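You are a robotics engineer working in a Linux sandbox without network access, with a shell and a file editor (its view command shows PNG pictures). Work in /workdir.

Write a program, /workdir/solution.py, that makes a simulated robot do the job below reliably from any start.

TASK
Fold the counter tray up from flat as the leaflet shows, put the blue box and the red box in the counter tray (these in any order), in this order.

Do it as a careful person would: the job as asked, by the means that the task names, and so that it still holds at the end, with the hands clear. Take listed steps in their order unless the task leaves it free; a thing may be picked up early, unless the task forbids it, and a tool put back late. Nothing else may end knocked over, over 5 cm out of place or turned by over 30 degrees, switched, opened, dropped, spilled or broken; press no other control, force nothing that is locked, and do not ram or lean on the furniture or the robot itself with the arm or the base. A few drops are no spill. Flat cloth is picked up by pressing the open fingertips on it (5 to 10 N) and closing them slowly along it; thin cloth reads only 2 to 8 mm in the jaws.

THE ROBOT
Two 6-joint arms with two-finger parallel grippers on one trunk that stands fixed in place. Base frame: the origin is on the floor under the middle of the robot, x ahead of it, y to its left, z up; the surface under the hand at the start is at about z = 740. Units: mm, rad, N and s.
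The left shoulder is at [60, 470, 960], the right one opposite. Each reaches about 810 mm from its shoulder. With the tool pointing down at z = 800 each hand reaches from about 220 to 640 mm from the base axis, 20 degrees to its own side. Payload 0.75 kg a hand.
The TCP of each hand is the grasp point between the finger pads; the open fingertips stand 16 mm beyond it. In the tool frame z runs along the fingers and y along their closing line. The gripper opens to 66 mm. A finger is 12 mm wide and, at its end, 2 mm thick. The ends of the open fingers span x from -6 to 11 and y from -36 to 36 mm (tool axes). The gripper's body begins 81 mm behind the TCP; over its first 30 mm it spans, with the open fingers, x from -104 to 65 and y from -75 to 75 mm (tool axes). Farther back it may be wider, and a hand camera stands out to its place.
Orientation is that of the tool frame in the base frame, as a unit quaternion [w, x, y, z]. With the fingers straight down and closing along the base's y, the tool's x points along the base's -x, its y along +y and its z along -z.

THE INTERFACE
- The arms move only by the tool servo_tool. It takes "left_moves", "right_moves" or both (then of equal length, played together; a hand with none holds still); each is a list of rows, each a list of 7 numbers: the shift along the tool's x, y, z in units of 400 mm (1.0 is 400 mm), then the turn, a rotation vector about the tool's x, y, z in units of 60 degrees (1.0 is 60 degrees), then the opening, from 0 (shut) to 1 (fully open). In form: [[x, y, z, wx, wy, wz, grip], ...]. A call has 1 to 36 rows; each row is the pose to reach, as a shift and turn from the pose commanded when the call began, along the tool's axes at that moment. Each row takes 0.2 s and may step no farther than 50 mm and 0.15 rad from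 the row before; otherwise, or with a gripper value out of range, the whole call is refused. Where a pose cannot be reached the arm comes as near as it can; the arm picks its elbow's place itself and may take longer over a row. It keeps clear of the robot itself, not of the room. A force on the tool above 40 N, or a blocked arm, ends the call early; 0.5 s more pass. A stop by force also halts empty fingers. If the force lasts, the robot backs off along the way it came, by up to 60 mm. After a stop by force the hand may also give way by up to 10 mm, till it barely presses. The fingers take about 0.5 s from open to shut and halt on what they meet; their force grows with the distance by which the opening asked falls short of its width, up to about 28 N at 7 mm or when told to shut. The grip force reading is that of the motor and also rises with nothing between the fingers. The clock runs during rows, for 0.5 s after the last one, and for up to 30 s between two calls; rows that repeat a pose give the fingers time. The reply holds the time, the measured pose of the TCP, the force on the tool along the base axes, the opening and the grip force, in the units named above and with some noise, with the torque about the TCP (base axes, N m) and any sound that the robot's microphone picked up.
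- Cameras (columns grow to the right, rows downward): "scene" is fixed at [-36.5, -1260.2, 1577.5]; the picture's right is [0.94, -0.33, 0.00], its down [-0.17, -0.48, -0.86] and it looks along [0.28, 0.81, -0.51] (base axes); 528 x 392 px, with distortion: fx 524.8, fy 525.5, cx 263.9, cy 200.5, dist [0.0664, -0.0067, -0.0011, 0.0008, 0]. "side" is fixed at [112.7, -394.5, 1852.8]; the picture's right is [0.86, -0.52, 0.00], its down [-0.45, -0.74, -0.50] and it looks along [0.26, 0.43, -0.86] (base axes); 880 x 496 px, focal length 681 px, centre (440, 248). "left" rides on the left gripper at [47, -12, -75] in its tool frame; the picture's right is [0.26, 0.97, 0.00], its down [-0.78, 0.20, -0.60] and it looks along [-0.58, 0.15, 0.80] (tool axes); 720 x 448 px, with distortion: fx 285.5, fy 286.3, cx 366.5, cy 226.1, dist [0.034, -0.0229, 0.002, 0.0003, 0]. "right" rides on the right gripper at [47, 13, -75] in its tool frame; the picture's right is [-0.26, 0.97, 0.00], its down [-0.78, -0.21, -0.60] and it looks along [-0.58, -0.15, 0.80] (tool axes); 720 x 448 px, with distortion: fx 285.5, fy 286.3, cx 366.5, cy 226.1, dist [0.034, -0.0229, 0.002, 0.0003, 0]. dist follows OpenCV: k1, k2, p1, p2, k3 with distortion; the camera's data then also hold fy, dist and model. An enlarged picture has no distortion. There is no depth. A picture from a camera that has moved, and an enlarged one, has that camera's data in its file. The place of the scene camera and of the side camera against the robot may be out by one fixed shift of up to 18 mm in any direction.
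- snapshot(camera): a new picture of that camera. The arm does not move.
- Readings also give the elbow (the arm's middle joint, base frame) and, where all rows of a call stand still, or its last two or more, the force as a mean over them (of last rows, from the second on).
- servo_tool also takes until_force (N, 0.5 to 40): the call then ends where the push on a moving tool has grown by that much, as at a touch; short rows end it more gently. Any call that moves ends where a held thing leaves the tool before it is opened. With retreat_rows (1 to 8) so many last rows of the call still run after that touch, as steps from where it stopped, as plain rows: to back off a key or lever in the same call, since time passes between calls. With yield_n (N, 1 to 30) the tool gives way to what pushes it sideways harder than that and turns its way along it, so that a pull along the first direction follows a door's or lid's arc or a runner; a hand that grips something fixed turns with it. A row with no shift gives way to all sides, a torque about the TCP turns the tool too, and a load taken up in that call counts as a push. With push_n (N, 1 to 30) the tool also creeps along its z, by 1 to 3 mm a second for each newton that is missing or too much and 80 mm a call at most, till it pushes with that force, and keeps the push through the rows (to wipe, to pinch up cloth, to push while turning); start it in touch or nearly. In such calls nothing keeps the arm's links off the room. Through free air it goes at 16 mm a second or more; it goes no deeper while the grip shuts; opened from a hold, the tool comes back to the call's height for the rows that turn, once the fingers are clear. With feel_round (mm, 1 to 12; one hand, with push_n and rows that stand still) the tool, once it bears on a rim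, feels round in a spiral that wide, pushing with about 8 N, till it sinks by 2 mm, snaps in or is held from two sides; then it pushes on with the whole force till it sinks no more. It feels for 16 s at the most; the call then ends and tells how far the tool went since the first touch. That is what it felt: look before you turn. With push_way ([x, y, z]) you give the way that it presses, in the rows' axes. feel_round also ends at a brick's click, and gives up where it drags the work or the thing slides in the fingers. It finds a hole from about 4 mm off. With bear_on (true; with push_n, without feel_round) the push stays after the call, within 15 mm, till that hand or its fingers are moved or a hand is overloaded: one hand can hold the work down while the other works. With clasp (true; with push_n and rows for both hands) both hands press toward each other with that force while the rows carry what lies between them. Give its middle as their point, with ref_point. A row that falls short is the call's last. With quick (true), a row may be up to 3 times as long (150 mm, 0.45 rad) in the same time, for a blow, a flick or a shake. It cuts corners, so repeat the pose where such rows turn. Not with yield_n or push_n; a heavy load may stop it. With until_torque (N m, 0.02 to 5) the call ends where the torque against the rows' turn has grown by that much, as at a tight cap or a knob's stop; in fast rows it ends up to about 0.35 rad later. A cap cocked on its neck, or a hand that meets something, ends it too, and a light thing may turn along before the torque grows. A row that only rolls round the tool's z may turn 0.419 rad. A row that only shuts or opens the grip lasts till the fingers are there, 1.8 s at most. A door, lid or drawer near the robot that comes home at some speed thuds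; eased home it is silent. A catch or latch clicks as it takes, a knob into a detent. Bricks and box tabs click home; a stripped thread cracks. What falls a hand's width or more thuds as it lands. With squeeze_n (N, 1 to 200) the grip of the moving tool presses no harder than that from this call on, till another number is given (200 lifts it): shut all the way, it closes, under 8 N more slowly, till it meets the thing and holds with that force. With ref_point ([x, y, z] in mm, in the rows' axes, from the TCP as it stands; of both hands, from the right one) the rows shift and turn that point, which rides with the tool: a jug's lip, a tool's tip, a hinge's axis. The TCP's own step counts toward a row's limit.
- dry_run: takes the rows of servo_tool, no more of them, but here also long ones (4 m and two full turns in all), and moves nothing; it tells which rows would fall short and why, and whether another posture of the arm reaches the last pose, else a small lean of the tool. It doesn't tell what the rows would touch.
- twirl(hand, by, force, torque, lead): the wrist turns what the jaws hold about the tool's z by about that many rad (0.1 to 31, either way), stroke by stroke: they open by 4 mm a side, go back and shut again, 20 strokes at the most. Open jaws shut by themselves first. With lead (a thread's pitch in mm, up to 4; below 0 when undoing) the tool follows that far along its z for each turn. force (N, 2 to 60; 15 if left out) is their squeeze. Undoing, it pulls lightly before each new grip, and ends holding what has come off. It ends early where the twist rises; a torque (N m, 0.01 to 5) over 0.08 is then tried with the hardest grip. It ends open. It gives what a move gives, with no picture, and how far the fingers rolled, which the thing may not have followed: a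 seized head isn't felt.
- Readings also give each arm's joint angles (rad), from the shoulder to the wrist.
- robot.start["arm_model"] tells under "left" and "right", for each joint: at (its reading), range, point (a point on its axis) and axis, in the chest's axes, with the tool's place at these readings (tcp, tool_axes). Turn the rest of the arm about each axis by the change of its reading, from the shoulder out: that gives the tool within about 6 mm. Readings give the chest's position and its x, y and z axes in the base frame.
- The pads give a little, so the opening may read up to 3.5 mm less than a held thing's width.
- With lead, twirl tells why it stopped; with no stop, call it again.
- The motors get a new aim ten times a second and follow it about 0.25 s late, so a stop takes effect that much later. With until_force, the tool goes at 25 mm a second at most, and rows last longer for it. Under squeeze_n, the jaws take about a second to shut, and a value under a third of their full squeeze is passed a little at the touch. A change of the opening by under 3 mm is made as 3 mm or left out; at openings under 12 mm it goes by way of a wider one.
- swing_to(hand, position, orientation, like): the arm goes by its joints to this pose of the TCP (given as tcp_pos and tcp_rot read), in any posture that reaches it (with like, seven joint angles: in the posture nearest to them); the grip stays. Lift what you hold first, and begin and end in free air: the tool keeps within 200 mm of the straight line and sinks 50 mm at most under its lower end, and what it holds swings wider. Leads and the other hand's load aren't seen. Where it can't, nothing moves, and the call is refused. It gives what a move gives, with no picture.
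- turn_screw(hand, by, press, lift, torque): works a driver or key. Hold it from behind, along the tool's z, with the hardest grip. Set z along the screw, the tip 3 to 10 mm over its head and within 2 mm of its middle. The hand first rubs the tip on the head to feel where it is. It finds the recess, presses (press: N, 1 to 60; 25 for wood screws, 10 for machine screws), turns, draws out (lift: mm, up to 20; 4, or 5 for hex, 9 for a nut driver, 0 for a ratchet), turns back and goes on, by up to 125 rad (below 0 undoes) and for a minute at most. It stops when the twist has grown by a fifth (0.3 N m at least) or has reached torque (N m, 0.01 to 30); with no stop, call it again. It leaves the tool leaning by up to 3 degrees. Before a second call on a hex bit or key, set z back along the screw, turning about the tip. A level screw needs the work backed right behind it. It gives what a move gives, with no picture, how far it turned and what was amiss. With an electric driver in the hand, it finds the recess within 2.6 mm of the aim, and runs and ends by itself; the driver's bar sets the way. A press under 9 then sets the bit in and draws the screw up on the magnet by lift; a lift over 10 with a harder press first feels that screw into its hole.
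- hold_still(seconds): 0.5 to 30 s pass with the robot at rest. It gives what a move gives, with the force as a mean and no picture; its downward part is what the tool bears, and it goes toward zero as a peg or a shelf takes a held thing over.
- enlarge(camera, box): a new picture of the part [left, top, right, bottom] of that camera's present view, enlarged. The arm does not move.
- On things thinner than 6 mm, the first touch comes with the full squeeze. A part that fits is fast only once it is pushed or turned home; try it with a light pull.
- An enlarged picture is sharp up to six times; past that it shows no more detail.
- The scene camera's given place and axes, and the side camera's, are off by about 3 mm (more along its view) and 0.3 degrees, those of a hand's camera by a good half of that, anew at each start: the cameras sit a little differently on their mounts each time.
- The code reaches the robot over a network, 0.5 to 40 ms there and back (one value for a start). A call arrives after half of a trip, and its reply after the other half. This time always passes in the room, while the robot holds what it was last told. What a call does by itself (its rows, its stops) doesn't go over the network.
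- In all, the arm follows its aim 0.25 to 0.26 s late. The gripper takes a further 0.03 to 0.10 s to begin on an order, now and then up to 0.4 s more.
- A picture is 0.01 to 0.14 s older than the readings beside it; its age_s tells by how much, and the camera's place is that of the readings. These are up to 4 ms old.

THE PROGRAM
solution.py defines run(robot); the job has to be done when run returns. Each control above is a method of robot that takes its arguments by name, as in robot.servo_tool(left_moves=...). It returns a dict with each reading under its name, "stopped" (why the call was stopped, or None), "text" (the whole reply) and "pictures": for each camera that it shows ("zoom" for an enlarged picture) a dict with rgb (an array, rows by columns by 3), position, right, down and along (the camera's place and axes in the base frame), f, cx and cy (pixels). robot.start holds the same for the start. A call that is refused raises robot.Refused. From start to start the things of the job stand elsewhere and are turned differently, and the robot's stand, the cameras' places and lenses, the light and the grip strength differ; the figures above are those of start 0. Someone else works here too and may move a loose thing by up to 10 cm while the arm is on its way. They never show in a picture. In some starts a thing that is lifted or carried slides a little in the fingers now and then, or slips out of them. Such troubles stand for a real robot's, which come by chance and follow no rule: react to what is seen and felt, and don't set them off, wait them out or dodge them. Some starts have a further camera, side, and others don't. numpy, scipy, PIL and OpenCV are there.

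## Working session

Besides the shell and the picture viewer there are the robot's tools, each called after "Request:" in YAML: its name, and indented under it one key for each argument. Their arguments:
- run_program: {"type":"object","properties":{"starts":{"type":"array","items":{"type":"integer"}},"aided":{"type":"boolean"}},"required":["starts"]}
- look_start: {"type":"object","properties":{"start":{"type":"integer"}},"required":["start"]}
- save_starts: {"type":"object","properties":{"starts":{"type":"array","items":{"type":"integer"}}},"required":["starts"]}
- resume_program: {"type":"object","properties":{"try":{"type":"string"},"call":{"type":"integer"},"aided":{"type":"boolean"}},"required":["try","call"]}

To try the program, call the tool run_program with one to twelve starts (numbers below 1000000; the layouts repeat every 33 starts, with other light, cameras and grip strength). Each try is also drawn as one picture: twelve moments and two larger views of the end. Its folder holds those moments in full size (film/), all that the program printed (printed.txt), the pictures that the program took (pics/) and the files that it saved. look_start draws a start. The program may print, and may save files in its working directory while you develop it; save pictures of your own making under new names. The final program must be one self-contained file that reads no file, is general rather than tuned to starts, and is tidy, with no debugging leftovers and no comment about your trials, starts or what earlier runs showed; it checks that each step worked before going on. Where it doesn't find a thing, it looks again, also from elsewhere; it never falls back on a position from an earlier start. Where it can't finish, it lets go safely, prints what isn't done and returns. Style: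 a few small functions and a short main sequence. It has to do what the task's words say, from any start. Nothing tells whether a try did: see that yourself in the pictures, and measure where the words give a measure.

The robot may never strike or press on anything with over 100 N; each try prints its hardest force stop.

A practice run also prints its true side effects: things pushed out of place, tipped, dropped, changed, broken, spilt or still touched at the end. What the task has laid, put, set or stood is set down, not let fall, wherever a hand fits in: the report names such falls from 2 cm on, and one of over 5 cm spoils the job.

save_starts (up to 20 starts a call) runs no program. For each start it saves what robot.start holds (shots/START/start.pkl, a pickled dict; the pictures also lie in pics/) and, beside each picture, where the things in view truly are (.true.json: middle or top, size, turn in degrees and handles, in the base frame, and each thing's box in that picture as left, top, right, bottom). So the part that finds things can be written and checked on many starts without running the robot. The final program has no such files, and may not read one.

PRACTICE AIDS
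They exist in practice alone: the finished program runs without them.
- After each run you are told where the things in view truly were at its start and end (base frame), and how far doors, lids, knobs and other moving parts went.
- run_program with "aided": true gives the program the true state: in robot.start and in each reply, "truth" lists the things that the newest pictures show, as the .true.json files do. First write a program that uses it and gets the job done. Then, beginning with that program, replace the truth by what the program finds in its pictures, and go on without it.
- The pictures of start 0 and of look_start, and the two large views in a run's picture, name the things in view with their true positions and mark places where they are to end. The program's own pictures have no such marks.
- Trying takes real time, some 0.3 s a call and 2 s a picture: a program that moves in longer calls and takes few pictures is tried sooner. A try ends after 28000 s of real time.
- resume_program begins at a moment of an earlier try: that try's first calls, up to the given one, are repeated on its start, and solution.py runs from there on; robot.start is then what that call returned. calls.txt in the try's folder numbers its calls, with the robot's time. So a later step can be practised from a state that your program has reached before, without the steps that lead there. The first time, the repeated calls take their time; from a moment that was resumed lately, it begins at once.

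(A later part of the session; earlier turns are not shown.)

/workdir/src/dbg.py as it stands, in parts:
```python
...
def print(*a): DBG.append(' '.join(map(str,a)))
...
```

```bash
cd /workdir && grep -h -E "^holding|^est" runs/075*/dbg.txt | head -60; cat final.sh; ./final.sh; wc -l solution.py; grep -n -i -E "truth|dbg|debug|open\(|pickle|trial|start [0-9]" solution.py | head
```

```text
est 0 0 0
holding g34 r 64,-41,34 / 62,-41,34 w1.8 err 0,-1,-1 F -2,-2,14 N85 F91 L[92,92|5,2,2] R[-13,-11|0,0,0] @2,1,2 1 t0
est 13 40
est 0 0 0
holding g34 l 63,40,34 / 65,40,34 w1.8 err 1,0,-1 F -5,6,14 N90 F91 L[90,90|90,91,88] R[93,94|5,2,2] @1,2,2 3 t0
est 14 40
est 0 0 0
holding g33 r 63,-40,34 / 62,-40,34 w1.8 err -1,0,-1 F -5,-6,13 N84 F91 L[92,93|6,3,2] R[-11,-8|0,0,0] @-1,0,2 -2 t0
est 13 39
est 0 0 0
holding g33 l 64,42,33 / 65,42,33 w1.8 err 1,1,-1 F -8,6,13 N90 F91 L[90,90|90,91,88] R[95,91|5,2,2] @0,3,2 -1 t0
est 13 41
est 0 0 0
holding g31 r 65,-42,33 / 63,-42,33 w1.9 err 1,-2,-2 F 8,3,16 N85 F91 L[92,101|6,3,2] R[-16,-1|0,0,0] @-4,0,2 0 t0
est 14 40
est 0 0 0
holding g31 l 62,40,33 / 64,39,33 w1.9 err -1,-1,-2 F -7,7,12 N90 F91 L[90,90|90,92,88] R[91,93|6,3,2] @-4,0,2 -1 t0
est 13 40
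est 0 0 0
holding g24 r 65,-40,35 / 63,-40,35 w2.0 err 0,0,0 F -2,-3,13 N85 F91 L[92,92|6,3,2] R[-12,-7|0,0,0] @7,-1,2 2 t0
est 14 37
est 0 0 0
holding g24 l 65,40,37 / 67,40,37 w2.0 err 2,-1,2 F 2,-1,14 N90 F91 L[90,90|90,92,88] R[92,91|6,3,2] @11,0,1 4 t0
est 14 40
est 0 0 0
holding g25 r 62,-42,31 / 60,-42,31 w2.0 err -2,-1,-4 F -4,-4,12 N83 F91 L[94,96|6,3,2] R[-8,-8|0,0,0] @-4,-3,2 -1 t0
est 13 39
est 0 0 0
holding g25 l 65,40,34 / 67,40,34 w2.0 err 3,0,-1 F 0,1,12 N90 F91 L[90,90|90,91,88] R[92,92|6,3,3] @1,-2,2 0 t0
est 15 41
est 0 0 0
holding g33 r 65,-41,34 / 63,-41,34 w1.8 err 1,-1,-1 F 5,1,16 N86 F91 L[94,92|6,3,2] R[-25,-20|0,1,1] @-6,-3,2 3 t0
est 14 39
est 0 0 0
holding g33 l 63,41,34 / 65,41,34 w1.8 err 1,0,-1 F -3,1,12 N90 F91 L[90,90|90,90,89] R[92,92|5,2,2] @-7,0,2 5 t0
est 13 40
#!/bin/bash
cat src/a_arm.py src/b_see.py src/c_fold.py | grep -v '# DBG$' > solution.py; python3 -m py_compile solution.py; wc solution.py
 1155  6854 52944 solution.py
1155 solution.py
559:        trial = {**state, **{key: state[key] + step * size for (key, size), step in zip(spread.items(), steps)}}
560:        if steps.any() and (new := score(trial)) > best:
561:            state, best = trial, new
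```

```bash
cd /workdir && cp solution.py final_v2.py && python3 -c "
for i,l in enumerate([18,20,22,23,24,25,26,27,29,31,32,1,8,12]):
    n=(2200+i*97)*33+l; print(n,end=', ')
"; cat solution.py | sed -n 1,420p
```

```text
72618, 75821, 79024, 82226, 85428, 88630, 91832, 95034, 98237, 101440, 104642, 107812, 111020, 114225, """Folds a roll-end counter tray up from its flat blank and puts two boxes in it.

Units are mm, N and degrees; joints are in rad. The tray frame has its origin on the table under
the middle of the tray's floor, X across the tray (away from the robot), Y along it (to the left).
"""
import re
from collections import namedtuple
from contextlib import suppress
from itertools import product

import cv2
import numpy as np
from scipy.ndimage import map_coordinates
from scipy.optimize import least_squares
from scipy.spatial.transform import Rotation

X, Y, Z = np.eye(3)
SIDE = {"left": 1, "right": -1}
OTHER = {"left": "right", "right": "left"}
TABLE = 740.0
OPEN = 66.0


class Failed(Exception):
    """A step could not be finished."""


# ---------------------------------------------------------------- geometry

def vec(*parts):
    return np.array(parts, float)


def unit(v):
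    return v / np.linalg.norm(v, axis=-1, keepdims=True)


def from_rotvec(v):
    return cv2.Rodrigues(np.asarray(v, float))[0]


def to_rotvec(R):
    return Rotation.from_matrix(R).as_rotvec()


def turn(axis, degrees):
    return from_rotvec(axis * np.radians(degrees))


class Frame(namedtuple("Frame", "p R")):
    """A rigid placement."""

    def __matmul__(self, other):
        return Frame(self.point(other.p), self.R @ other.R)

    def point(self, points):
        return self.p + np.asarray(points, float) @ self.R.T

    def inverse(self):
        return Frame(-self.p @ self.R, self.R.T)

    def nudged(self, shift, rotvec):
        return self @ Frame(shift, from_rotvec(rotvec))

    def toward(self, other, part):
        way = self.inverse() @ other
        return self.nudged(way.p * part, to_rotvec(way.R) * part)

    def steps_to(self, other, mm, rad):
        way = self.inverse() @ other
        return int(np.ceil(max(1, np.linalg.norm(way.p) / mm, np.linalg.norm(to_rotvec(way.R)) / rad)))


def on_table(x, y, yaw):
    return Frame(vec(x, y, TABLE), turn(Z, yaw))


def place_of(thing):
    return on_table(thing["x"], thing["y"], thing["yaw"])


BASE = on_table(0, 0, 0)
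STILL = Frame(np.zeros(3), np.eye(3))


# ---------------------------------------------------------------- arms

class Pose(namedtuple("Pose", "p R width push", defaults=(OPEN, np.zeros(3)))):
    """The middle between the fingertips, the tool's axes, the opening and the force to push with."""

    def plus(self, shift):
        return self._replace(p=self.p + shift)

    def pushing(self, force):
        return self._replace(push=force)

    def opened(self, width):
        return self._replace(width=width)

    def swung(self, R, about):
        return self._replace(p=about + R @ (self.p - about), R=R @ self.R)


def facing(heading, dip, roll=0):
    """The axes of a tool that points to this heading, so far below the level."""
    return turn(Z, heading) @ turn(Y, 90 + dip) @ turn(Z, roll)


def fingertip(at, R, side, width=OPEN):
    """The pose that puts at a point the lowest corner of the fingertip on that side of the hand."""
    return Pose(at - R[:, 1] * np.sign(R[:, 1] @ side) * width / 2 + R[:, 0] * np.clip(50 * R[2, 0], -5, 5), R, width)


def pressing(pose):
    """Poses that press down firmly and then ease off; the joints' friction keeps up the force."""
    return [pose.pushing(-force * Z) for force in (0, 6, 13, 13, 13, 9)]


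TIPS = Frame(vec(1, 0, 16), np.eye(3))
UPPER_ARM, FOREARM, HAND = 305.85, 300.0, 199.7
JOINT_ZERO = vec(0, 0.19595, -0.19595, 0, -0.0008, 0)
STIFFNESS = vec(160, 220, 380, 50, 110, 22) * 1000
LAG = np.array([[0, 0, 3, 0], [11, -24, 6, 14], [2, -5, 6, 4], [0, -3, 3, 2], [0, -3, 5, 0], [0, 0, 3, 0]]) / 1000
LAG_DOUBT = np.array([[1, 0, 1, 0], [4, 4, 4, 4], [3, 3, 3, 3], [3, 5, 2, 3], [3, 5, 2, 3], [2, 0, 1, 0]]) / 1000


class Arm:
    """One arm's kinematics, its calibration, and the lag of its soft joints behind their command."""

    def __init__(self, hand, reading):
        self.hand = hand
        self.shoulder = vec(60, 470 * SIDE[hand], 960)
        self.signs = np.where([1, 0, 0, 1, 0, 1], -SIDE[hand], 1)
        self.errors = np.zeros((3, 6))
        self.lag, self.doubt = LAG.copy(), np.diag(np.r_[LAG_DOUBT.ravel(), np.zeros(6)] ** 2)
        self.read(reading)
        self.reset_command(10)
        self.drop_plan()

    def reset_command(self, doubt):
        """Takes the arm's present pose for its command, give or take so many mm."""
        self.command = self.tcp(self.q)
        self.doubt[24:, 24:] += np.diag(np.repeat([doubt, doubt / 300], 3) ** 2)

    def drop_plan(self):
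        self.goal, self.opening = self.q, min(OPEN, self.width)
        self.way, self.trim, self.push = np.zeros(6), np.zeros(6), np.zeros(3)

    def read(self, reading):
        self.q = np.delete(reading[self.hand + "_joint angles"], 2) + JOINT_ZERO
        self.force = np.array(reading[self.hand + "_ft_force"])
        self.width = reading[self.hand + "_gripper_width"]

    def chain(self, q):
        """The joints' places and axes, and the TCP."""
        p, R, places, axes = self.shoulder, np.eye(3), [], []
        for angle, axis, link in zip(q, self.signs[:, None] * [Z, Y, Y, Z, Y, Z], (0, UPPER_ARM, FOREARM, 0, 0, HAND)):
            places.append(p)
            axes.append(R @ axis)
            R = R @ from_rotvec(axis * angle)
            p = p + R[:, 2] * link
        return np.array(places), np.array(axes), Frame(p, R)

    def tcp(self, q):
        return self.chain(q)[2]

    def displaced(self, shift, tilt):
        """A shift, and a turn about the shoulder."""
        R = from_rotvec(tilt)
        return Frame(self.shoulder + shift - R @ self.shoulder, R)

    def true_tcp(self, q, errors):
        """The TCP, given the errors of the joints' zeros, the arm's base and the camera's mount."""
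        return self.displaced(*errors[1].reshape(2, 3)) @ self.tcp(q + errors[0])

    def tips(self, q):
        return self.true_tcp(q, self.errors) @ TIPS

    def joints(self, tips, near):
        """The joint readings that put the fingertips at a place, or None if it is out of reach."""
        p, R = self.displaced(*self.errors[1].reshape(2, 3)).inverse() @ tips @ TIPS.inverse()
        wrist = p - R[:, 2] * HAND - self.shoulder
        bend = (wrist @ wrist - UPPER_ARM ** 2 - FOREARM ** 2) / (2 * UPPER_ARM * FOREARM)
        if abs(bend) > 0.98:
            return None
        waist, elbow = np.arctan2(wrist[1], wrist[0]), np.arccos(bend)
        lift = np.arctan2(np.hypot(*wrist[:2]), wrist[2]) - np.arctan2(np.sin(elbow), UPPER_ARM / FOREARM + bend)
        M = (from_rotvec(Z * waist) @ from_rotvec(Y * (lift + elbow))).T @ R
        both = [self.signs * vec(waist, lift, elbow, np.arctan2(s * M[1, 2], s * M[0, 2]), s * np.arccos(min(M[2, 2], 1)),
                                 np.arctan2(s * M[2, 1], -s * M[2, 0])) - self.errors[0] for s in (1, -1)]
        return min(both, key=lambda q: np.abs(q - near).sum())

    def reach(self, tips):
        q = self.joints(tips, self.goal)
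        if q is None:
            raise Failed(f"the {self.hand} hand can't reach {tips.p.round()}")
        return q

    def can_reach(self, tips, elbow=0.45, wrist=0.0):
        """Whether the fingertips get to a place with the elbow and the wrist bent at least so far."""
        q = self.joints(tips, vec(0, 0.7, 1.3, 0, 1.1, 0))
        return q is not None and elbow < q[2] < 2.55 and abs(q[4]) > wrist and abs(q[5]) < 2.7

    def lagging(self):
        return np.linalg.norm(self.tips(self.q).p - self.tips(self.goal).p)

    def torques(self, q, force):
        places, axes, tcp = self.chain(q)
        return np.cross(axes, tcp.point(TIPS.p) - places) @ force

    def lag_terms(self, q):
        """Per joint, what its lag depends on: the weight that it bears and the way that it last moved."""
        places, axes, tcp = self.chain(q)
        load = np.cross(axes, tcp.point([0, 0, -110]) - places) @ -Z / 500
        return np.column_stack([np.ones(6), load, self.way, self.way * np.abs(load)])

    def command_for(self, q):
        """The TCP command that brings the joints to q and leaves them pushing with self.push."""
        self.way = np.clip(self.way + (q - self.goal) / 0.002, -1, 1)
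        self.goal = q
        lag = (self.lag * self.lag_terms(q)).sum(1)
        return self.tcp(q + lag + self.trim + self.torques(q, self.push) / STIFFNESS)

    def learn(self):
        """A Kalman update of the lag and of the command, from where a move through free air has ended."""
        places, axes, tcp = self.chain(self.q)
        moves = np.r_[np.cross(axes, tcp.p - places).T, axes.T * 150]
        by_lag = (moves[:, :, None] * self.lag_terms(self.q)).reshape(6, 24)
        by_command = np.diag(np.repeat([1.0, 150], 3))
        by_command[:3, 3:] = np.cross(np.eye(3), tcp.p - self.shoulder).T
        H = np.c_[by_lag, -by_command]
        miss = np.r_[self.command.p - tcp.p, 150 * to_rotvec(self.command.R @ tcp.R.T)] - by_lag @ self.lag.ravel()
        stuck = moves * (np.abs(self.way) < 1) * LAG[:, 2:].sum(1)
        weight = np.linalg.inv(H @ self.doubt @ H.T + stuck @ stuck.T + 0.6 * np.eye(6))
        if miss @ weight @ miss > 60:
            return
        gain = self.doubt @ H.T @ weight
        self.doubt -= gain @ H @ self.doubt
        lag, shift, tilt = np.split(gain @ miss, [24, 27])
        self.lag += lag.reshape(6, 4)
        self.command = self.displaced(shift, tilt) @ self.command


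class Rig:
    """Both arms, moved by poses in the tray frame unless another is given, and what is known of the tray and the boxes."""

    def __init__(self, robot):
        self.robot = robot
        self.arms = {hand: Arm(hand, robot.start) for hand in SIDE}
        self.tray = dict.fromkeys(["x", "y", "yaw", *CREASES], 0.0)
        self.boxes = {}
        self.work_place = self.held = self.slipped = None
        self.clicks, self.free_end = 0, 1

    @property
    def frame(self):
        return place_of(self.tray)

    def tips(self, hand):
        arm = self.arms[hand]
        return self.frame.inverse() @ arm.tips(arm.q)

    def plan(self, hand, poses, step, frame):
        arm, rows = self.arms[hand], []
        for pose in poses:
            start, opening, push = arm.tips(arm.goal), arm.opening, arm.push
            end = frame @ pose
            count = max(start.steps_to(end, step, min(0.12, step / 200)),
                        int(np.abs(arm.reach(end) - arm.goal).max() * 200 / step))
            for part in np.linspace(0, 1, count + 1)[1:]:
                q = arm.reach(start.toward(end, part))
                arm.opening = opening + (pose.width - opening) * part
                arm.push = push + (frame.R @ pose.push - push) * part
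                rows.append((arm.command_for(q), arm.opening))
        return rows

    def move(self, paths, step=25, wait=0, frame=None, **options):
        """Takes each hand through its poses, by about step mm a row."""
        rows = {hand: self.plan(hand, poses, step, frame or self.frame) for hand, poses in paths.items()}
        count = max(map(len, rows.values())) + wait
        self.send([{hand: r[min(i, len(r) - 1)] for hand, r in rows.items()} for i in range(count)], **options)

    def travel(self, paths, step=35, frame=None, **options):
        """A move that ends in free air."""
        for hand in paths:
            self.arms[hand].trim = np.zeros(6)
        self.move(paths, step, 1, frame, **options)
        for hand in paths:
            self.arms[hand].learn()

    def send(self, rows, **options):
        """Plays rows of {hand: (command, opening)}, on past a few stops for card that left the fingers."""
        stops = 0
        while rows:
            rows = self.subdivided(rows)
            count = min(36, len(rows))
            reply = self.servo(rows[:count], options)
            stop = reply["stopped"] or "".join(re.findall(".* out of reach.*", reply["text"]))
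            if stop:
                stops += 1
                aims = {hand: (arm.command, arm.opening) for hand, arm in self.arms.items()}
                for arm in self.arms.values():
                    arm.reset_command(2 if reply["stopped"] else 20)
                row = re.search(r"row (\d+).*left the tool", stop)
                if not row or stops > 5:
                    self.give_up(stop)
                count = int(row[1]) - 1
                # A stop resets both hands' aims. The idle hand gets its aim back, but not the other's squeeze.
                rows = [{**aims, **rest} for rest in rows]
                options.pop("squeeze_n", None)
            if self.held:
                self.check_grip(*self.held[:2])
            rows = rows[count:]

    def grips(self, colour, hand):
        return abs(self.arms[hand].width - self.boxes[colour]["size"][1]) < 6

    def check_grip(self, colour, hand):
        if not self.grips(colour, hand):
            self.held, self.slipped = None, colour
            self.give_up(f"the {colour} box has slipped out of the fingers")

    def give_up(self, why):
        for arm in self.arms.values():
            arm.drop_plan()
        raise Failed(why)

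    def subdivided(self, rows):
        last, fine = {hand: arm.command for hand, arm in self.arms.items()}, []
        for row in rows:
            count = max(last[hand].steps_to(end, 48, 0.145) for hand, (end, _) in row.items())
            fine += [{hand: (last[hand].toward(end, (i + 1) / count), width) for hand, (end, width) in row.items()}
                     for i in range(count)]
            last = {hand: end for hand, (end, _) in row.items()}
        return fine

    def servo(self, rows, options):
        moves = {}
        for hand in rows[0]:
            ways = [(self.arms[hand].command.inverse() @ row[hand][0], np.clip(row[hand][1] / OPEN, 0, 1)) for row in rows]
            moves[hand + "_moves"] = [np.r_[way.p / 400, np.degrees(to_rotvec(way.R)) / 60, grip].tolist() for way, grip in ways]
        try:
            reply = self.robot.servo_tool(**moves, **options)
        except self.robot.Refused as refusal:
            self.give_up(refusal)
        self.clicks += reply["text"].count("click")
        for hand, arm in self.arms.items():
            arm.command = rows[-1][hand][0] if hand in rows[-1] else arm.command
            arm.read(reply)
        return reply

    def settle(self, hand, within=1.0, tries=3):
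        """Takes out what is left of the lag."""
        arm = self.arms[hand]
        for _ in range(tries):
            if arm.lagging() < within:
                return
            miss = arm.goal - arm.q
            miss[np.abs(miss) < 0.0012] = 0
            arm.trim = np.clip(arm.trim + miss * (miss * arm.way > 0.9 * np.abs(miss)), -0.015, 0.015)
            arm.way = np.where(miss, np.sign(miss), arm.way)
            self.send([{hand: (arm.command_for(arm.goal), arm.opening)}])

    def look(self, camera):
        picture = self.robot.snapshot(camera=camera)["pictures"][camera]
        return View(picture, self.arms.get(camera))


# ---------------------------------------------------------------- seeing

def tints(rgb):
    """How much redder, bluer and brighter than the green table each pixel is, whatever the light."""
    red, green, blue = np.log(np.moveaxis(rgb, -1, 0) + 8)
    red, blue = red - green, blue - green
    table = (red + blue < -0.15) & (red < 0.03) & (green > 4)
    if table.sum() < 200:
        return red + 0.12, blue + 0.14, rgb.max(-1) / 120
    return red - np.median(red[table]), blue - np.median(blue[table]), rgb.max(-1) / np.median(rgb[table][:, 1])


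class View:
    """A picture without its distortion, where it was taken from, and what each pixel says for or against each thing."""

    def __init__(self, picture, arm=None):
        axes = np.column_stack([picture["right"], picture["down"], picture["along"]])
        self.arm, self.pose = arm, Frame(vec(*picture["position"]), Rotation.from_matrix(axes).as_matrix())
        if arm:
            self.q = arm.q
            self.mount = arm.tcp(arm.q).inverse() @ self.pose
            self.pose = self.pose_with(arm.errors)
        self.lens = np.array([[picture["f"], 0, picture["cx"] - 0.5],
                              [0, picture.get("fy", picture["f"]), picture["cy"] - 0.5], [0, 0, 1]])
        rgb = cv2.undistort(np.asarray(picture["rgb"], np.float32), self.lens, vec(*picture.get("dist", [0] * 5)))
        rgb = cv2.GaussianBlur(rgb, (0, 0), 0.7)
        self.redness, blueness, brightness = tints(rgb)
        self.table = (np.hypot(self.redness, blueness) < 0.08) & (brightness > 0.35)
        self.card = np.hypot(self.redness - 0.32, (blueness + 0.18) / 1.5) < 0.1
        between = (blueness < 0.05 - 0.3 * self.redness) & (brightness > 0.35) | self.card
        pale = (brightness > 0.8) & (np.hypot(self.redness - 0.13, blueness - 0.12) < 0.1)
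        ground = np.float32(self.table + 0.2 * self.card)
        self.evidence = {"tray": np.where(between, np.clip((self.redness - 0.16) * 10, -1, 1), np.float32(pale) / -2),
                         "red": (self.redness + blueness > 0.6) - ground,
                         "blue": (blueness - self.redness > 0.4) - ground}

    def pose_with(self, errors):
        return (self.arm.true_tcp(self.q, errors) @ self.mount).nudged(*errors[2].reshape(2, 3))

    def pixels(self, points, pose=None):
        rays = (pose or self.pose).inverse().point(points) @ self.lens.T
        return np.where(rays[..., 2:] > 10, rays[..., :2] / np.maximum(rays[..., 2:], 10), np.nan)

    def silhouette(self, solids):
        """The mask of some convex solids, each given by its corners."""
        mask = np.zeros(self.table.shape, np.uint8)
        for pixels in np.split(self.pixels(np.concatenate(solids)), np.cumsum([len(solid) for solid in solids[:-1]], dtype=int)):
            if not np.isnan(pixels).any():
                cv2.fillConvexPoly(mask, cv2.convexHull(np.int32(pixels * 16)), 1, shift=4)
        return mask
```

Request:
run_program:
  starts: [72618,75821,79024,82226,85428,88630,91832,95034,98237,101440,104642,107812]

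```text
start 72618: the program ran to its end; ended at 611 s after 305 calls; force stops 0; side effects: none; picture: runs/076_start72618/film.png
truly, at the start (base frame, mm): counter tray middle [468.0, 145.0, 741.0], turned 18.0 degrees; blue box middle [398.0, 352.0, 761.0], turned -119.0 degrees; counter tray inside top [467.0, 149.0, 743.0], turned 18.0 degrees; red box middle [487.0, -161.0, 761.0], turned -133.0 degrees; counter tray back wall middle [440.0, 234.0, 741.0], turned to 0.0 degrees (shut 90.0, open 0.0); counter tray left back ear middle [330.0, 197.0, 741.0], turned to 0.0 degrees (shut 90.0, open 0.0); counter tray left inner wall middle [293.0, 89.0, 741.0], turned to 0.0 degrees (shut 90.0, open 0.0); counter tray left front ear middle [386.0, 23.0, 741.0], turned to 0.0 degrees (shut 90.0, open 0.0); counter tray left outer wall middle [354.0, 109.0, 741.0], turned to 0.0 degrees (shut 90.0, open 0.0); counter tray left wall top middle [323.0, 99.0, 741.0], turned to 0.0 degrees (shut 90.0, open 0.0); counter tray right back ear middle [551.0, 268.0, 741.0], turned to 0.0 degrees (shut 90.0, open 0.0); counter tray right outer wall middle [583.0, 182.0, 741.0], turned to 0.0 degrees (shut 90.0, open 0.0); counter tray front wall middle [497.0, 57.0, 741.0], turned to 0.0 degrees (shut 90.0, open 0.0); counter tray right wall top middle [613.0, 192.0, 741.0], turned to 0.0 degrees (shut 90.0, open 0.0); counter tray right inner wall middle [644.0, 202.0, 741.0], turned to 0.0 degrees (shut 90.0, open 0.0); counter tray right front ear middle [607.0, 93.0, 741.0], turned to 0.0 degrees (shut 90.0, open 0.0)
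truly, at the end (base frame, mm): counter tray middle [390.0, 12.0, 741.0], turned 91.0 degrees; blue box middle [387.0, 48.0, 764.0], turned 1.0 degrees; counter tray inside top [386.0, 12.0, 743.0], turned 91.0 degrees; red box middle [393.0, -24.0, 764.0], turned 180.0 degrees; counter tray left wall top middle [392.0, -76.0, 799.0], turned to 91.2 degrees (shut 90.0, open 0.0); counter tray right wall top middle [389.0, 100.0, 799.0], turned to 91.8 degrees (shut 90.0, open 0.0); counter tray left outer wall middle [392.0, -79.0, 771.0], turned to 89.5 degrees (shut 90.0, open 0.0); counter tray right outer wall middle [389.0, 103.0, 771.0], turned to 89.5 degrees (shut 90.0, open 0.0); counter tray left inner wall middle [392.0, -72.0, 771.0], turned to 88.1 degrees (shut 90.0, open 0.0); counter tray right inner wall middle [389.0, 96.0, 771.0], turned to 87.5 degrees (shut 90.0, open 0.0); counter tray left back ear middle [356.0, -76.0, 769.0], turned to 89.6 degrees (shut 90.0, open 0.0); counter tray left front ear middle [427.0, -75.0, 769.0], turned to 89.6 degrees (shut 90.0, open 0.0); counter tray right front ear middle [424.0, 100.0, 769.0], turned to 89.6 degrees (shut 90.0, open 0.0); counter tray right back ear middle [353.0, 99.0, 769.0], turned to 89.6 degrees (shut 90.0, open 0.0); counter tray back wall middle [326.0, 11.0, 771.0], turned to 90.4 degrees (shut 90.0, open 0.0); counter tray front wall middle [454.0, 13.0, 771.0], turned to 90.4 degrees (shut 90.0, open 0.0)
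truly, parts that move: counter tray back wall turns from 90 (shut) to 0 (open) degrees: 0 at the start, 0 to 146.3 on the way, 90.4 at the end; counter tray left back ear turns from 90 (shut) to 0 (open) degrees: 0 at the start, -27.9 to 172 on the way, 89.6 at the end; counter tray left inner wall turns from 90 (shut) to 0 (open) degrees: 0 at the start, 0 to 99.2 on the way, 88.1 at the end; counter tray left front ear turns from 90 (shut) to 0 (open) degrees: 0 at the start, -16.3 to 172 on the way, 89.6 at the end; counter tray left outer wall turns from 90 (shut) to 0 (open) degrees: 0 at the start, 0 to 90.4 on the way, 89.5 at the end; counter tray left wall top turns from 90 (shut) to 0 (open) degrees: 0 at the start, 0 to 99.6 on the way, 91.2 at the end; counter tray right back ear turns from 90 (shut) to 0 (open) degrees: 0 at the start, -27.9 to 172 on the way, 89.6 at the end; counter tray right outer wall turns from 90 (shut) to 0 (open) degrees: 0 at the start, 0 to 90.4 on the way, 89.5 at the end
The tray is folded and both boxes are in it.

start 75821: the program ran to its end; ended at 625 s after 305 calls; force stops 0; side effects: none; picture: runs/076_start75821/film.png
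truly, at the start (base frame, mm): counter tray middle [416.0, 170.0, 741.0], turned 112.0 degrees; blue box middle [398.0, 446.0, 761.0], turned -45.0 degrees; counter tray inside top [412.0, 169.0, 743.0], turned 112.0 degrees; red box middle [381.0, -185.0, 761.0], turned -154.0 degrees; counter tray right front ear middle [458.0, 312.0, 741.0], turned to 0.0 degrees (shut 90.0, open 0.0); counter tray right wall top middle [359.0, 312.0, 741.0], turned to 0.0 degrees (shut 90.0, open 0.0); counter tray right inner wall middle [348.0, 341.0, 741.0], turned to 0.0 degrees (shut 90.0, open 0.0); counter tray right outer wall middle [371.0, 282.0, 741.0], turned to 0.0 degrees (shut 90.0, open 0.0); counter tray right back ear middle [288.0, 244.0, 741.0], turned to 0.0 degrees (shut 90.0, open 0.0); counter tray front wall middle [502.0, 205.0, 741.0], turned to 0.0 degrees (shut 90.0, open 0.0); counter tray back wall middle [329.0, 136.0, 741.0], turned to 0.0 degrees (shut 90.0, open 0.0); counter tray left back ear middle [373.0, 29.0, 741.0], turned to 0.0 degrees (shut 90.0, open 0.0); counter tray left front ear middle [544.0, 97.0, 741.0], turned to 0.0 degrees (shut 90.0, open 0.0); counter tray left wall top middle [472.0, 29.0, 741.0], turned to 0.0 degrees (shut 90.0, open 0.0); counter tray left outer wall middle [460.0, 59.0, 741.0], turned to 0.0 degrees (shut 90.0, open 0.0); counter tray left inner wall middle [484.0, -1.0, 741.0], turned to 0.0 degrees (shut 90.0, open 0.0)
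truly, at the end (base frame, mm): counter tray middle [382.0, 15.0, 741.0], turned 93.0 degrees; blue box middle [381.0, 49.0, 764.0], turned 3.0 degrees; counter tray inside top [378.0, 14.0, 743.0], turned 93.0 degrees; red box middle [385.0, -23.0, 764.0], turned -178.0 degrees; counter tray right wall top middle [377.0, 102.0, 799.0], turned to 91.5 degrees (shut 90.0, open 0.0); counter tray left wall top middle [387.0, -73.0, 799.0], turned to 91.0 degrees (shut 90.0, open 0.0); counter tray right outer wall middle [377.0, 105.0, 771.0], turned to 89.5 degrees (shut 90.0, open 0.0); counter tray left outer wall middle [387.0, -76.0, 771.0], turned to 89.5 degrees (shut 90.0, open 0.0); counter tray right inner wall middle [378.0, 98.0, 771.0], turned to 87.8 degrees (shut 90.0, open 0.0); counter tray left inner wall middle [387.0, -69.0, 771.0], turned to 88.3 degrees (shut 90.0, open 0.0); counter tray right front ear middle [413.0, 104.0, 769.0], turned to 89.6 degrees (shut 90.0, open 0.0); counter tray left back ear middle [352.0, -75.0, 769.0], turned to 89.6 degrees (shut 90.0, open 0.0); counter tray right back ear middle [342.0, 100.0, 769.0], turned to 89.6 degrees (shut 90.0, open 0.0); counter tray left front ear middle [422.0, -71.0, 769.0], turned to 89.6 degrees (shut 90.0, open 0.0); counter tray front wall middle [446.0, 18.0, 771.0], turned to 90.6 degrees (shut 90.0, open 0.0); counter tray back wall middle [318.0, 11.0, 771.0], turned to 89.8 degrees (shut 90.0, open 0.0)
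truly, parts that move: counter tray right front ear turns from 90 (shut) to 0 (open) degrees: 0 at the start, -20.9 to 172 on the way, 89.6 at the end; counter tray right wall top turns from 90 (shut) to 0 (open) degrees: 0 at the start, 0 to 99.2 on the way, 91.5 at the end; counter tray right inner wall turns from 90 (shut) to 0 (open) degrees: 0 at the start, 0 to 106.8 on the way, 87.8 at the end; counter tray right outer wall turns from 90 (shut) to 0 (open) degrees: 0 at the start, 0 to 90.5 on the way, 89.5 at the end; counter tray right back ear turns from 90 (shut) to 0 (open) degrees: 0 at the start, -34.3 to 172 on the way, 89.6 at the end; counter tray front wall turns from 90 (shut) to 0 (open) degrees: 0 at the start, 0 to 143.7 on the way, 90.6 at the end; counter tray back wall turns from 90 (shut) to 0 (open) degrees: 0 at the start, 0 to 148.3 on the way, 89.8 at the end; counter tray left back ear turns from 90 (shut) to 0 (open) degrees: 0 at the start, -34.3 to 172 on the way, 89.6 at the end
The tray is folded and both boxes are in it.

start 79024: the program ran to its end; ended at 616 s after 304 calls; force stops 0; side effects: none; picture: runs/076_start79024/film.png
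truly, at the start (base frame, mm): counter tray middle [406.0, 130.0, 741.0], turned -17.0 degrees; blue box middle [348.0, 454.0, 761.0], turned -139.0 degrees; counter tray inside top [407.0, 134.0, 743.0], turned -17.0 degrees; red box middle [592.0, -130.0, 761.0], turned 13.0 degrees; long anchor bolt middle [407.0, -520.0, 798.0], turned -90.0 degrees; long anchor bolt middle [351.0, -520.0, 798.0], turned -90.0 degrees; long anchor bolt middle [463.0, -520.0, 798.0], turned -90.0 degrees; long anchor bolt middle [519.0, -520.0, 798.0], turned -90.0 degrees; long slit sleeve middle [407.0, -460.0, 786.0], turned -115.0 degrees; long slit sleeve middle [351.0, -460.0, 786.0], turned -80.0 degrees; counter tray left back ear middle [322.0, 252.0, 741.0], turned to 0.0 degrees (shut 90.0, open 0.0); long slit sleeve middle [463.0, -460.0, 786.0], turned -55.0 degrees; drilled bolt holder middle [435.0, -490.0, 757.0], turned -90.0 degrees; counter tray back wall middle [434.0, 219.0, 741.0], turned to 0.0 degrees (shut 90.0, open 0.0); long slit sleeve middle [519.0, -460.0, 786.0], turned -90.0 degrees; counter tray left outer wall middle [292.0, 166.0, 741.0], turned to 0.0 degrees (shut 90.0, open 0.0)
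truly, at the end (base frame, mm): counter tray middle [390.0, 8.0, 741.0], turned -90.0 degrees; blue box middle [391.0, 46.0, 764.0], turned 180.0 degrees; counter tray inside top [394.0, 8.0, 743.0], turned -90.0 degrees; red box middle [392.0, -29.0, 764.0], turned 0.0 degrees; counter tray left wall top middle [390.0, 95.0, 800.0], turned to 87.7 degrees (shut 90.0, open 0.0); counter tray right wall top middle [389.0, -80.0, 799.0], turned to 90.6 degrees (shut 90.0, open 0.0); counter tray left outer wall middle [390.0, 99.0, 771.0], turned to 89.5 degrees (shut 90.0, open 0.0); counter tray right outer wall middle [389.0, -83.0, 771.0], turned to 89.5 degrees (shut 90.0, open 0.0); counter tray left inner wall middle [390.0, 92.0, 771.0], turned to 91.6 degrees (shut 90.0, open 0.0); counter tray right inner wall middle [389.0, -76.0, 771.0], turned to 88.7 degrees (shut 90.0, open 0.0); counter tray left front ear middle [354.0, 95.0, 769.0], turned to 89.6 degrees (shut 90.0, open 0.0); counter tray left back ear middle [425.0, 95.0, 769.0], turned to 89.6 degrees (shut 90.0, open 0.0); counter tray right back ear middle [424.0, -80.0, 769.0], turned to 89.6 degrees (shut 90.0, open 0.0); counter tray right front ear middle [354.0, -80.0, 769.0], turned to 89.6 degrees (shut 90.0, open 0.0); counter tray back wall middle [453.0, 7.0, 771.0], turned to 90.7 degrees (shut 90.0, open 0.0); counter tray front wall middle [326.0, 8.0, 771.0], turned to 89.9 degrees (shut 90.0, open 0.0)
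truly, parts that move: counter tray left back ear turns from 90 (shut) to 0 (open) degrees: 0 at the start, -27.9 to 172 on the way, 89.6 at the end; counter tray back wall turns from 90 (shut) to 0 (open) degrees: 0 at the start, 0 to 146.8 on the way, 90.7 at the end; counter tray left outer wall turns from 90 (shut) to 0 (open) degrees: 0 at the start, 0 to 90.4 on the way, 89.5 at the end; counter tray left wall top turns from 90 (shut) to 0 (open) degrees: 0 at the start, 0 to 98.3 on the way, 87.7 at the end; counter tray left inner wall turns from 90 (shut) to 0 (open) degrees: 0 at the start, 0 to 109.7 on the way, 91.6 at the end; counter tray left front ear turns from 90 (shut) to 0 (open) degrees: 0 at the start, -26.5 to 172 on the way, 89.6 at the end; counter tray front wall turns from 90 (shut) to 0 (open) degrees: 0 at the start, 0 to 145.7 on the way, 89.9 at the end; counter tray right back ear turns from 90 (shut) to 0 (open) degrees: 0 at the start, -27.9 to 172 on the way, 89.6 at the end
The tray is folded and both boxes are in it.

start 82226: the program ran to its end; ended at 701 s after 347 calls; force stops 0; side effects: none; picture: runs/076_start82226/film.png
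truly, at the start (base frame, mm): counter tray middle [436.0, 80.0, 741.0], turned -112.0 degrees; blue box middle [372.0, 388.0, 761.0], turned -127.0 degrees; counter tray inside top [439.0, 78.0, 743.0], turned -112.0 degrees; red box middle [326.0, -189.0, 761.0], turned -124.0 degrees; counter tray right inner wall middle [368.0, -92.0, 741.0], turned to 0.0 degrees (shut 90.0, open 0.0); counter tray right wall top middle [380.0, -62.0, 741.0], turned to 0.0 degrees (shut 90.0, open 0.0); counter tray right outer wall middle [392.0, -32.0, 741.0], turned to 0.0 degrees (shut 90.0, open 0.0); counter tray left front ear middle [393.0, 221.0, 741.0], turned to 0.0 degrees (shut 90.0, open 0.0); counter tray right front ear middle [308.0, 5.0, 741.0], turned to 0.0 degrees (shut 90.0, open 0.0); counter tray left inner wall middle [503.0, 251.0, 741.0], turned to 0.0 degrees (shut 90.0, open 0.0); counter tray left wall top middle [492.0, 221.0, 741.0], turned to 0.0 degrees (shut 90.0, open 0.0); counter tray left outer wall middle [480.0, 191.0, 741.0], turned to 0.0 degrees (shut 90.0, open 0.0); counter tray right back ear middle [478.0, -62.0, 741.0], turned to 0.0 degrees (shut 90.0, open 0.0); counter tray front wall middle [349.0, 114.0, 741.0], turned to 0.0 degrees (shut 90.0, open 0.0); counter tray left back ear middle [564.0, 154.0, 741.0], turned to 0.0 degrees (shut 90.0, open 0.0); counter tray back wall middle [522.0, 45.0, 741.0], turned to -0.0 degrees (shut 90.0, open 0.0)
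truly, at the end (base frame, mm): counter tray middle [378.0, 9.0, 741.0], turned -92.0 degrees; blue box middle [378.0, 46.0, 764.0], turned 179.0 degrees; counter tray inside top [382.0, 9.0, 743.0], turned -92.0 degrees; red box middle [377.0, -23.0, 764.0], turned 178.0 degrees; counter tray left wall top middle [381.0, 97.0, 799.0], turned to 89.5 degrees (shut 90.0, open 0.0); counter tray right wall top middle [376.0, -79.0, 799.0], turned to 91.3 degrees (shut 90.0, open 0.0); counter tray left outer wall middle [381.0, 100.0, 771.0], turned to 89.5 degrees (shut 90.0, open 0.0); counter tray right outer wall middle [376.0, -82.0, 771.0], turned to 89.5 degrees (shut 90.0, open 0.0); counter tray left inner wall middle [381.0, 93.0, 771.0], turned to 89.8 degrees (shut 90.0, open 0.0); counter tray right inner wall middle [376.0, -75.0, 771.0], turned to 88.0 degrees (shut 90.0, open 0.0); counter tray left front ear middle [345.0, 98.0, 769.0], turned to 89.6 degrees (shut 90.0, open 0.0); counter tray right back ear middle [411.0, -80.0, 769.0], turned to 89.6 degrees (shut 90.0, open 0.0); counter tray left back ear middle [416.0, 96.0, 769.0], turned to 89.6 degrees (shut 90.0, open 0.0); counter tray right front ear middle [340.0, -78.0, 769.0], turned to 89.6 degrees (shut 90.0, open 0.0); counter tray back wall middle [442.0, 7.0, 771.0], turned to 90.5 degrees (shut 90.0, open 0.0); counter tray front wall middle [314.0, 11.0, 771.0], turned to 90.0 degrees (shut 90.0, open 0.0)
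truly, parts that move: counter tray right inner wall turns from 90 (shut) to 0 (open) degrees: 0 at the start, 0 to 103.8 on the way, 88 at the end; counter tray right wall top turns from 90 (shut) to 0 (open) degrees: 0 at the start, 0 to 99.4 on the way, 91.3 at the end; counter tray right outer wall turns from 90 (shut) to 0 (open) degrees: 0 at the start, 0 to 90.5 on the way, 89.5 at the end; counter tray left front ear turns from 90 (shut) to 0 (open) degrees: 0 at the start, -27.9 to 172 on the way, 89.6 at the end; counter tray right front ear turns from 90 (shut) to 0 (open) degrees: 0 at the start, -27.9 to 172 on the way, 89.6 at the end; counter tray left inner wall turns from 90 (shut) to 0 (open) degrees: 0 at the start, 0 to 111.2 on the way, 89.8 at the end; counter tray left wall top turns from 90 (shut) to 0 (open) degrees: 0 at the start, 0 to 98.8 on the way, 89.5 at the end; counter tray left outer wall turns from 90 (shut) to 0 (open) degrees: 0 at the start, 0 to 90.4 on the way, 89.5 at the end
the tabs didn't click home
The tray is folded and both boxes are in it.

start 85428: the program ran to its end; ended at 622 s after 312 calls; force stops 0; side effects: none; picture: runs/076_start85428/film.png
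truly, at the start (base frame, mm): counter tray middle [381.0, 103.0, 741.0], turned -108.0 degrees; blue box middle [322.0, 428.0, 761.0], turned 93.0 degrees; counter tray inside top [385.0, 102.0, 743.0], turned -108.0 degrees; red box middle [443.0, -190.0, 761.0], turned -158.0 degrees; long anchor bolt middle [357.0, -520.0, 798.0], turned -90.0 degrees; long anchor bolt middle [413.0, -520.0, 798.0], turned -90.0 degrees; long anchor bolt middle [301.0, -520.0, 798.0], turned -90.0 degrees; long anchor bolt middle [469.0, -520.0, 798.0], turned -90.0 degrees; drilled bolt holder middle [385.0, -490.0, 757.0], turned -90.0 degrees; long slit sleeve middle [357.0, -460.0, 786.0], turned -115.0 degrees; long slit sleeve middle [413.0, -460.0, 786.0], turned -55.0 degrees; long slit sleeve middle [301.0, -460.0, 786.0], turned -80.0 degrees; long slit sleeve middle [469.0, -460.0, 786.0], turned -90.0 degrees; counter tray left front ear middle [331.0, 242.0, 741.0], turned to 0.0 degrees (shut 90.0, open 0.0); counter tray left inner wall middle [439.0, 278.0, 741.0], turned to 0.0 degrees (shut 90.0, open 0.0); counter tray left wall top middle [429.0, 248.0, 741.0], turned to 0.0 degrees (shut 90.0, open 0.0)
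truly, at the end (base frame, mm): counter tray middle [384.0, 19.0, 741.0], turned -91.0 degrees; blue box middle [385.0, 57.0, 764.0], turned 180.0 degrees; counter tray inside top [388.0, 19.0, 743.0], turned -91.0 degrees; red box middle [386.0, -18.0, 764.0], turned 178.0 degrees; counter tray right wall top middle [383.0, -69.0, 799.0], turned to 90.7 degrees (shut 90.0, open 0.0); counter tray left wall top middle [385.0, 107.0, 799.0], turned to 91.1 degrees (shut 90.0, open 0.0); counter tray right outer wall middle [383.0, -72.0, 771.0], turned to 89.5 degrees (shut 90.0, open 0.0); counter tray left outer wall middle [385.0, 110.0, 771.0], turned to 89.5 degrees (shut 90.0, open 0.0); counter tray right inner wall middle [383.0, -65.0, 771.0], turned to 88.6 degrees (shut 90.0, open 0.0); counter tray left inner wall middle [385.0, 103.0, 771.0], turned to 88.2 degrees (shut 90.0, open 0.0); counter tray right back ear middle [418.0, -69.0, 769.0], turned to 89.6 degrees (shut 90.0, open 0.0); counter tray right front ear middle [347.0, -68.0, 769.0], turned to 89.6 degrees (shut 90.0, open 0.0); counter tray left front ear middle [350.0, 107.0, 769.0], turned to 89.6 degrees (shut 90.0, open 0.0); counter tray left back ear middle [420.0, 106.0, 769.0], turned to 89.6 degrees (shut 90.0, open 0.0); counter tray back wall middle [448.0, 18.0, 771.0], turned to 90.6 degrees (shut 90.0, open 0.0); counter tray front wall middle [320.0, 20.0, 771.0], turned to 90.4 degrees (shut 90.0, open 0.0)
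truly, parts that move: counter tray left front ear turns from 90 (shut) to 0 (open) degrees: 0 at the start, -27.9 to 172 on the way, 89.6 at the end; counter tray left inner wall turns from 90 (shut) to 0 (open) degrees: 0 at the start, 0 to 109.3 on the way, 88.2 at the end; counter tray left wall top turns from 90 (shut) to 0 (open) degrees: 0 at the start, 0 to 98.9 on the way, 91.1 at the end; counter tray front wall turns from 90 (shut) to 0 (open) degrees: 0 at the start, 0 to 146.3 on the way, 90.4 at the end; counter tray left outer wall turns from 90 (shut) to 0 (open) degrees: 0 at the start, 0 to 90.4 on the way, 89.5 at the end; counter tray right inner wall turns from 90 (shut) to 0 (open) degrees: 0 at the start, 0 to 108.8 on the way, 88.6 at the end; counter tray right wall top turns from 90 (shut) to 0 (open) degrees: 0 at the start, 0 to 98.7 on the way, 90.7 at the end; counter tray left back ear turns from 90 (shut) to 0 (open) degrees: 0 at the start, -25.8 to 172 on the way, 89.6 at the end
The tray is folded and both boxes are in it.

start 88630: the program ran to its end; ended at 608 s after 298 calls; force stops 0; side effects: none; picture: runs/076_start88630/film.png
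truly, at the start (base frame, mm): counter tray middle [387.0, 105.0, 741.0], turned 49.0 degrees; blue box middle [412.0, 459.0, 761.0], turned 32.0 degrees; counter tray inside top [384.0, 108.0, 743.0], turned 49.0 degrees; red box middle [521.0, -196.0, 761.0], turned -141.0 degrees; counter tray right back ear middle [395.0, 253.0, 741.0], turned to 0.0 degrees (shut 90.0, open 0.0); counter tray right inner wall middle [509.0, 243.0, 741.0], turned to 0.0 degrees (shut 90.0, open 0.0); counter tray right wall top middle [488.0, 220.0, 741.0], turned to 0.0 degrees (shut 90.0, open 0.0); counter tray left front ear middle [380.0, -42.0, 741.0], turned to 0.0 degrees (shut 90.0, open 0.0); counter tray right outer wall middle [467.0, 195.0, 741.0], turned to 0.0 degrees (shut 90.0, open 0.0); counter tray left wall top middle [287.0, -9.0, 741.0], turned to 0.0 degrees (shut 90.0, open 0.0); counter tray left outer wall middle [308.0, 15.0, 741.0], turned to 0.0 degrees (shut 90.0, open 0.0); counter tray left inner wall middle [266.0, -33.0, 741.0], turned to 0.0 degrees (shut 90.0, open 0.0); counter tray back wall middle [318.0, 167.0, 741.0], turned to 0.0 degrees (shut 90.0, open 0.0); counter tray front wall middle [457.0, 44.0, 741.0], turned to 0.0 degrees (shut 90.0, open 0.0); counter tray left back ear middle [242.0, 79.0, 741.0], turned to 0.0 degrees (shut 90.0, open 0.0); counter tray right front ear middle [533.0, 132.0, 741.0], turned to 0.0 degrees (shut 90.0, open 0.0)
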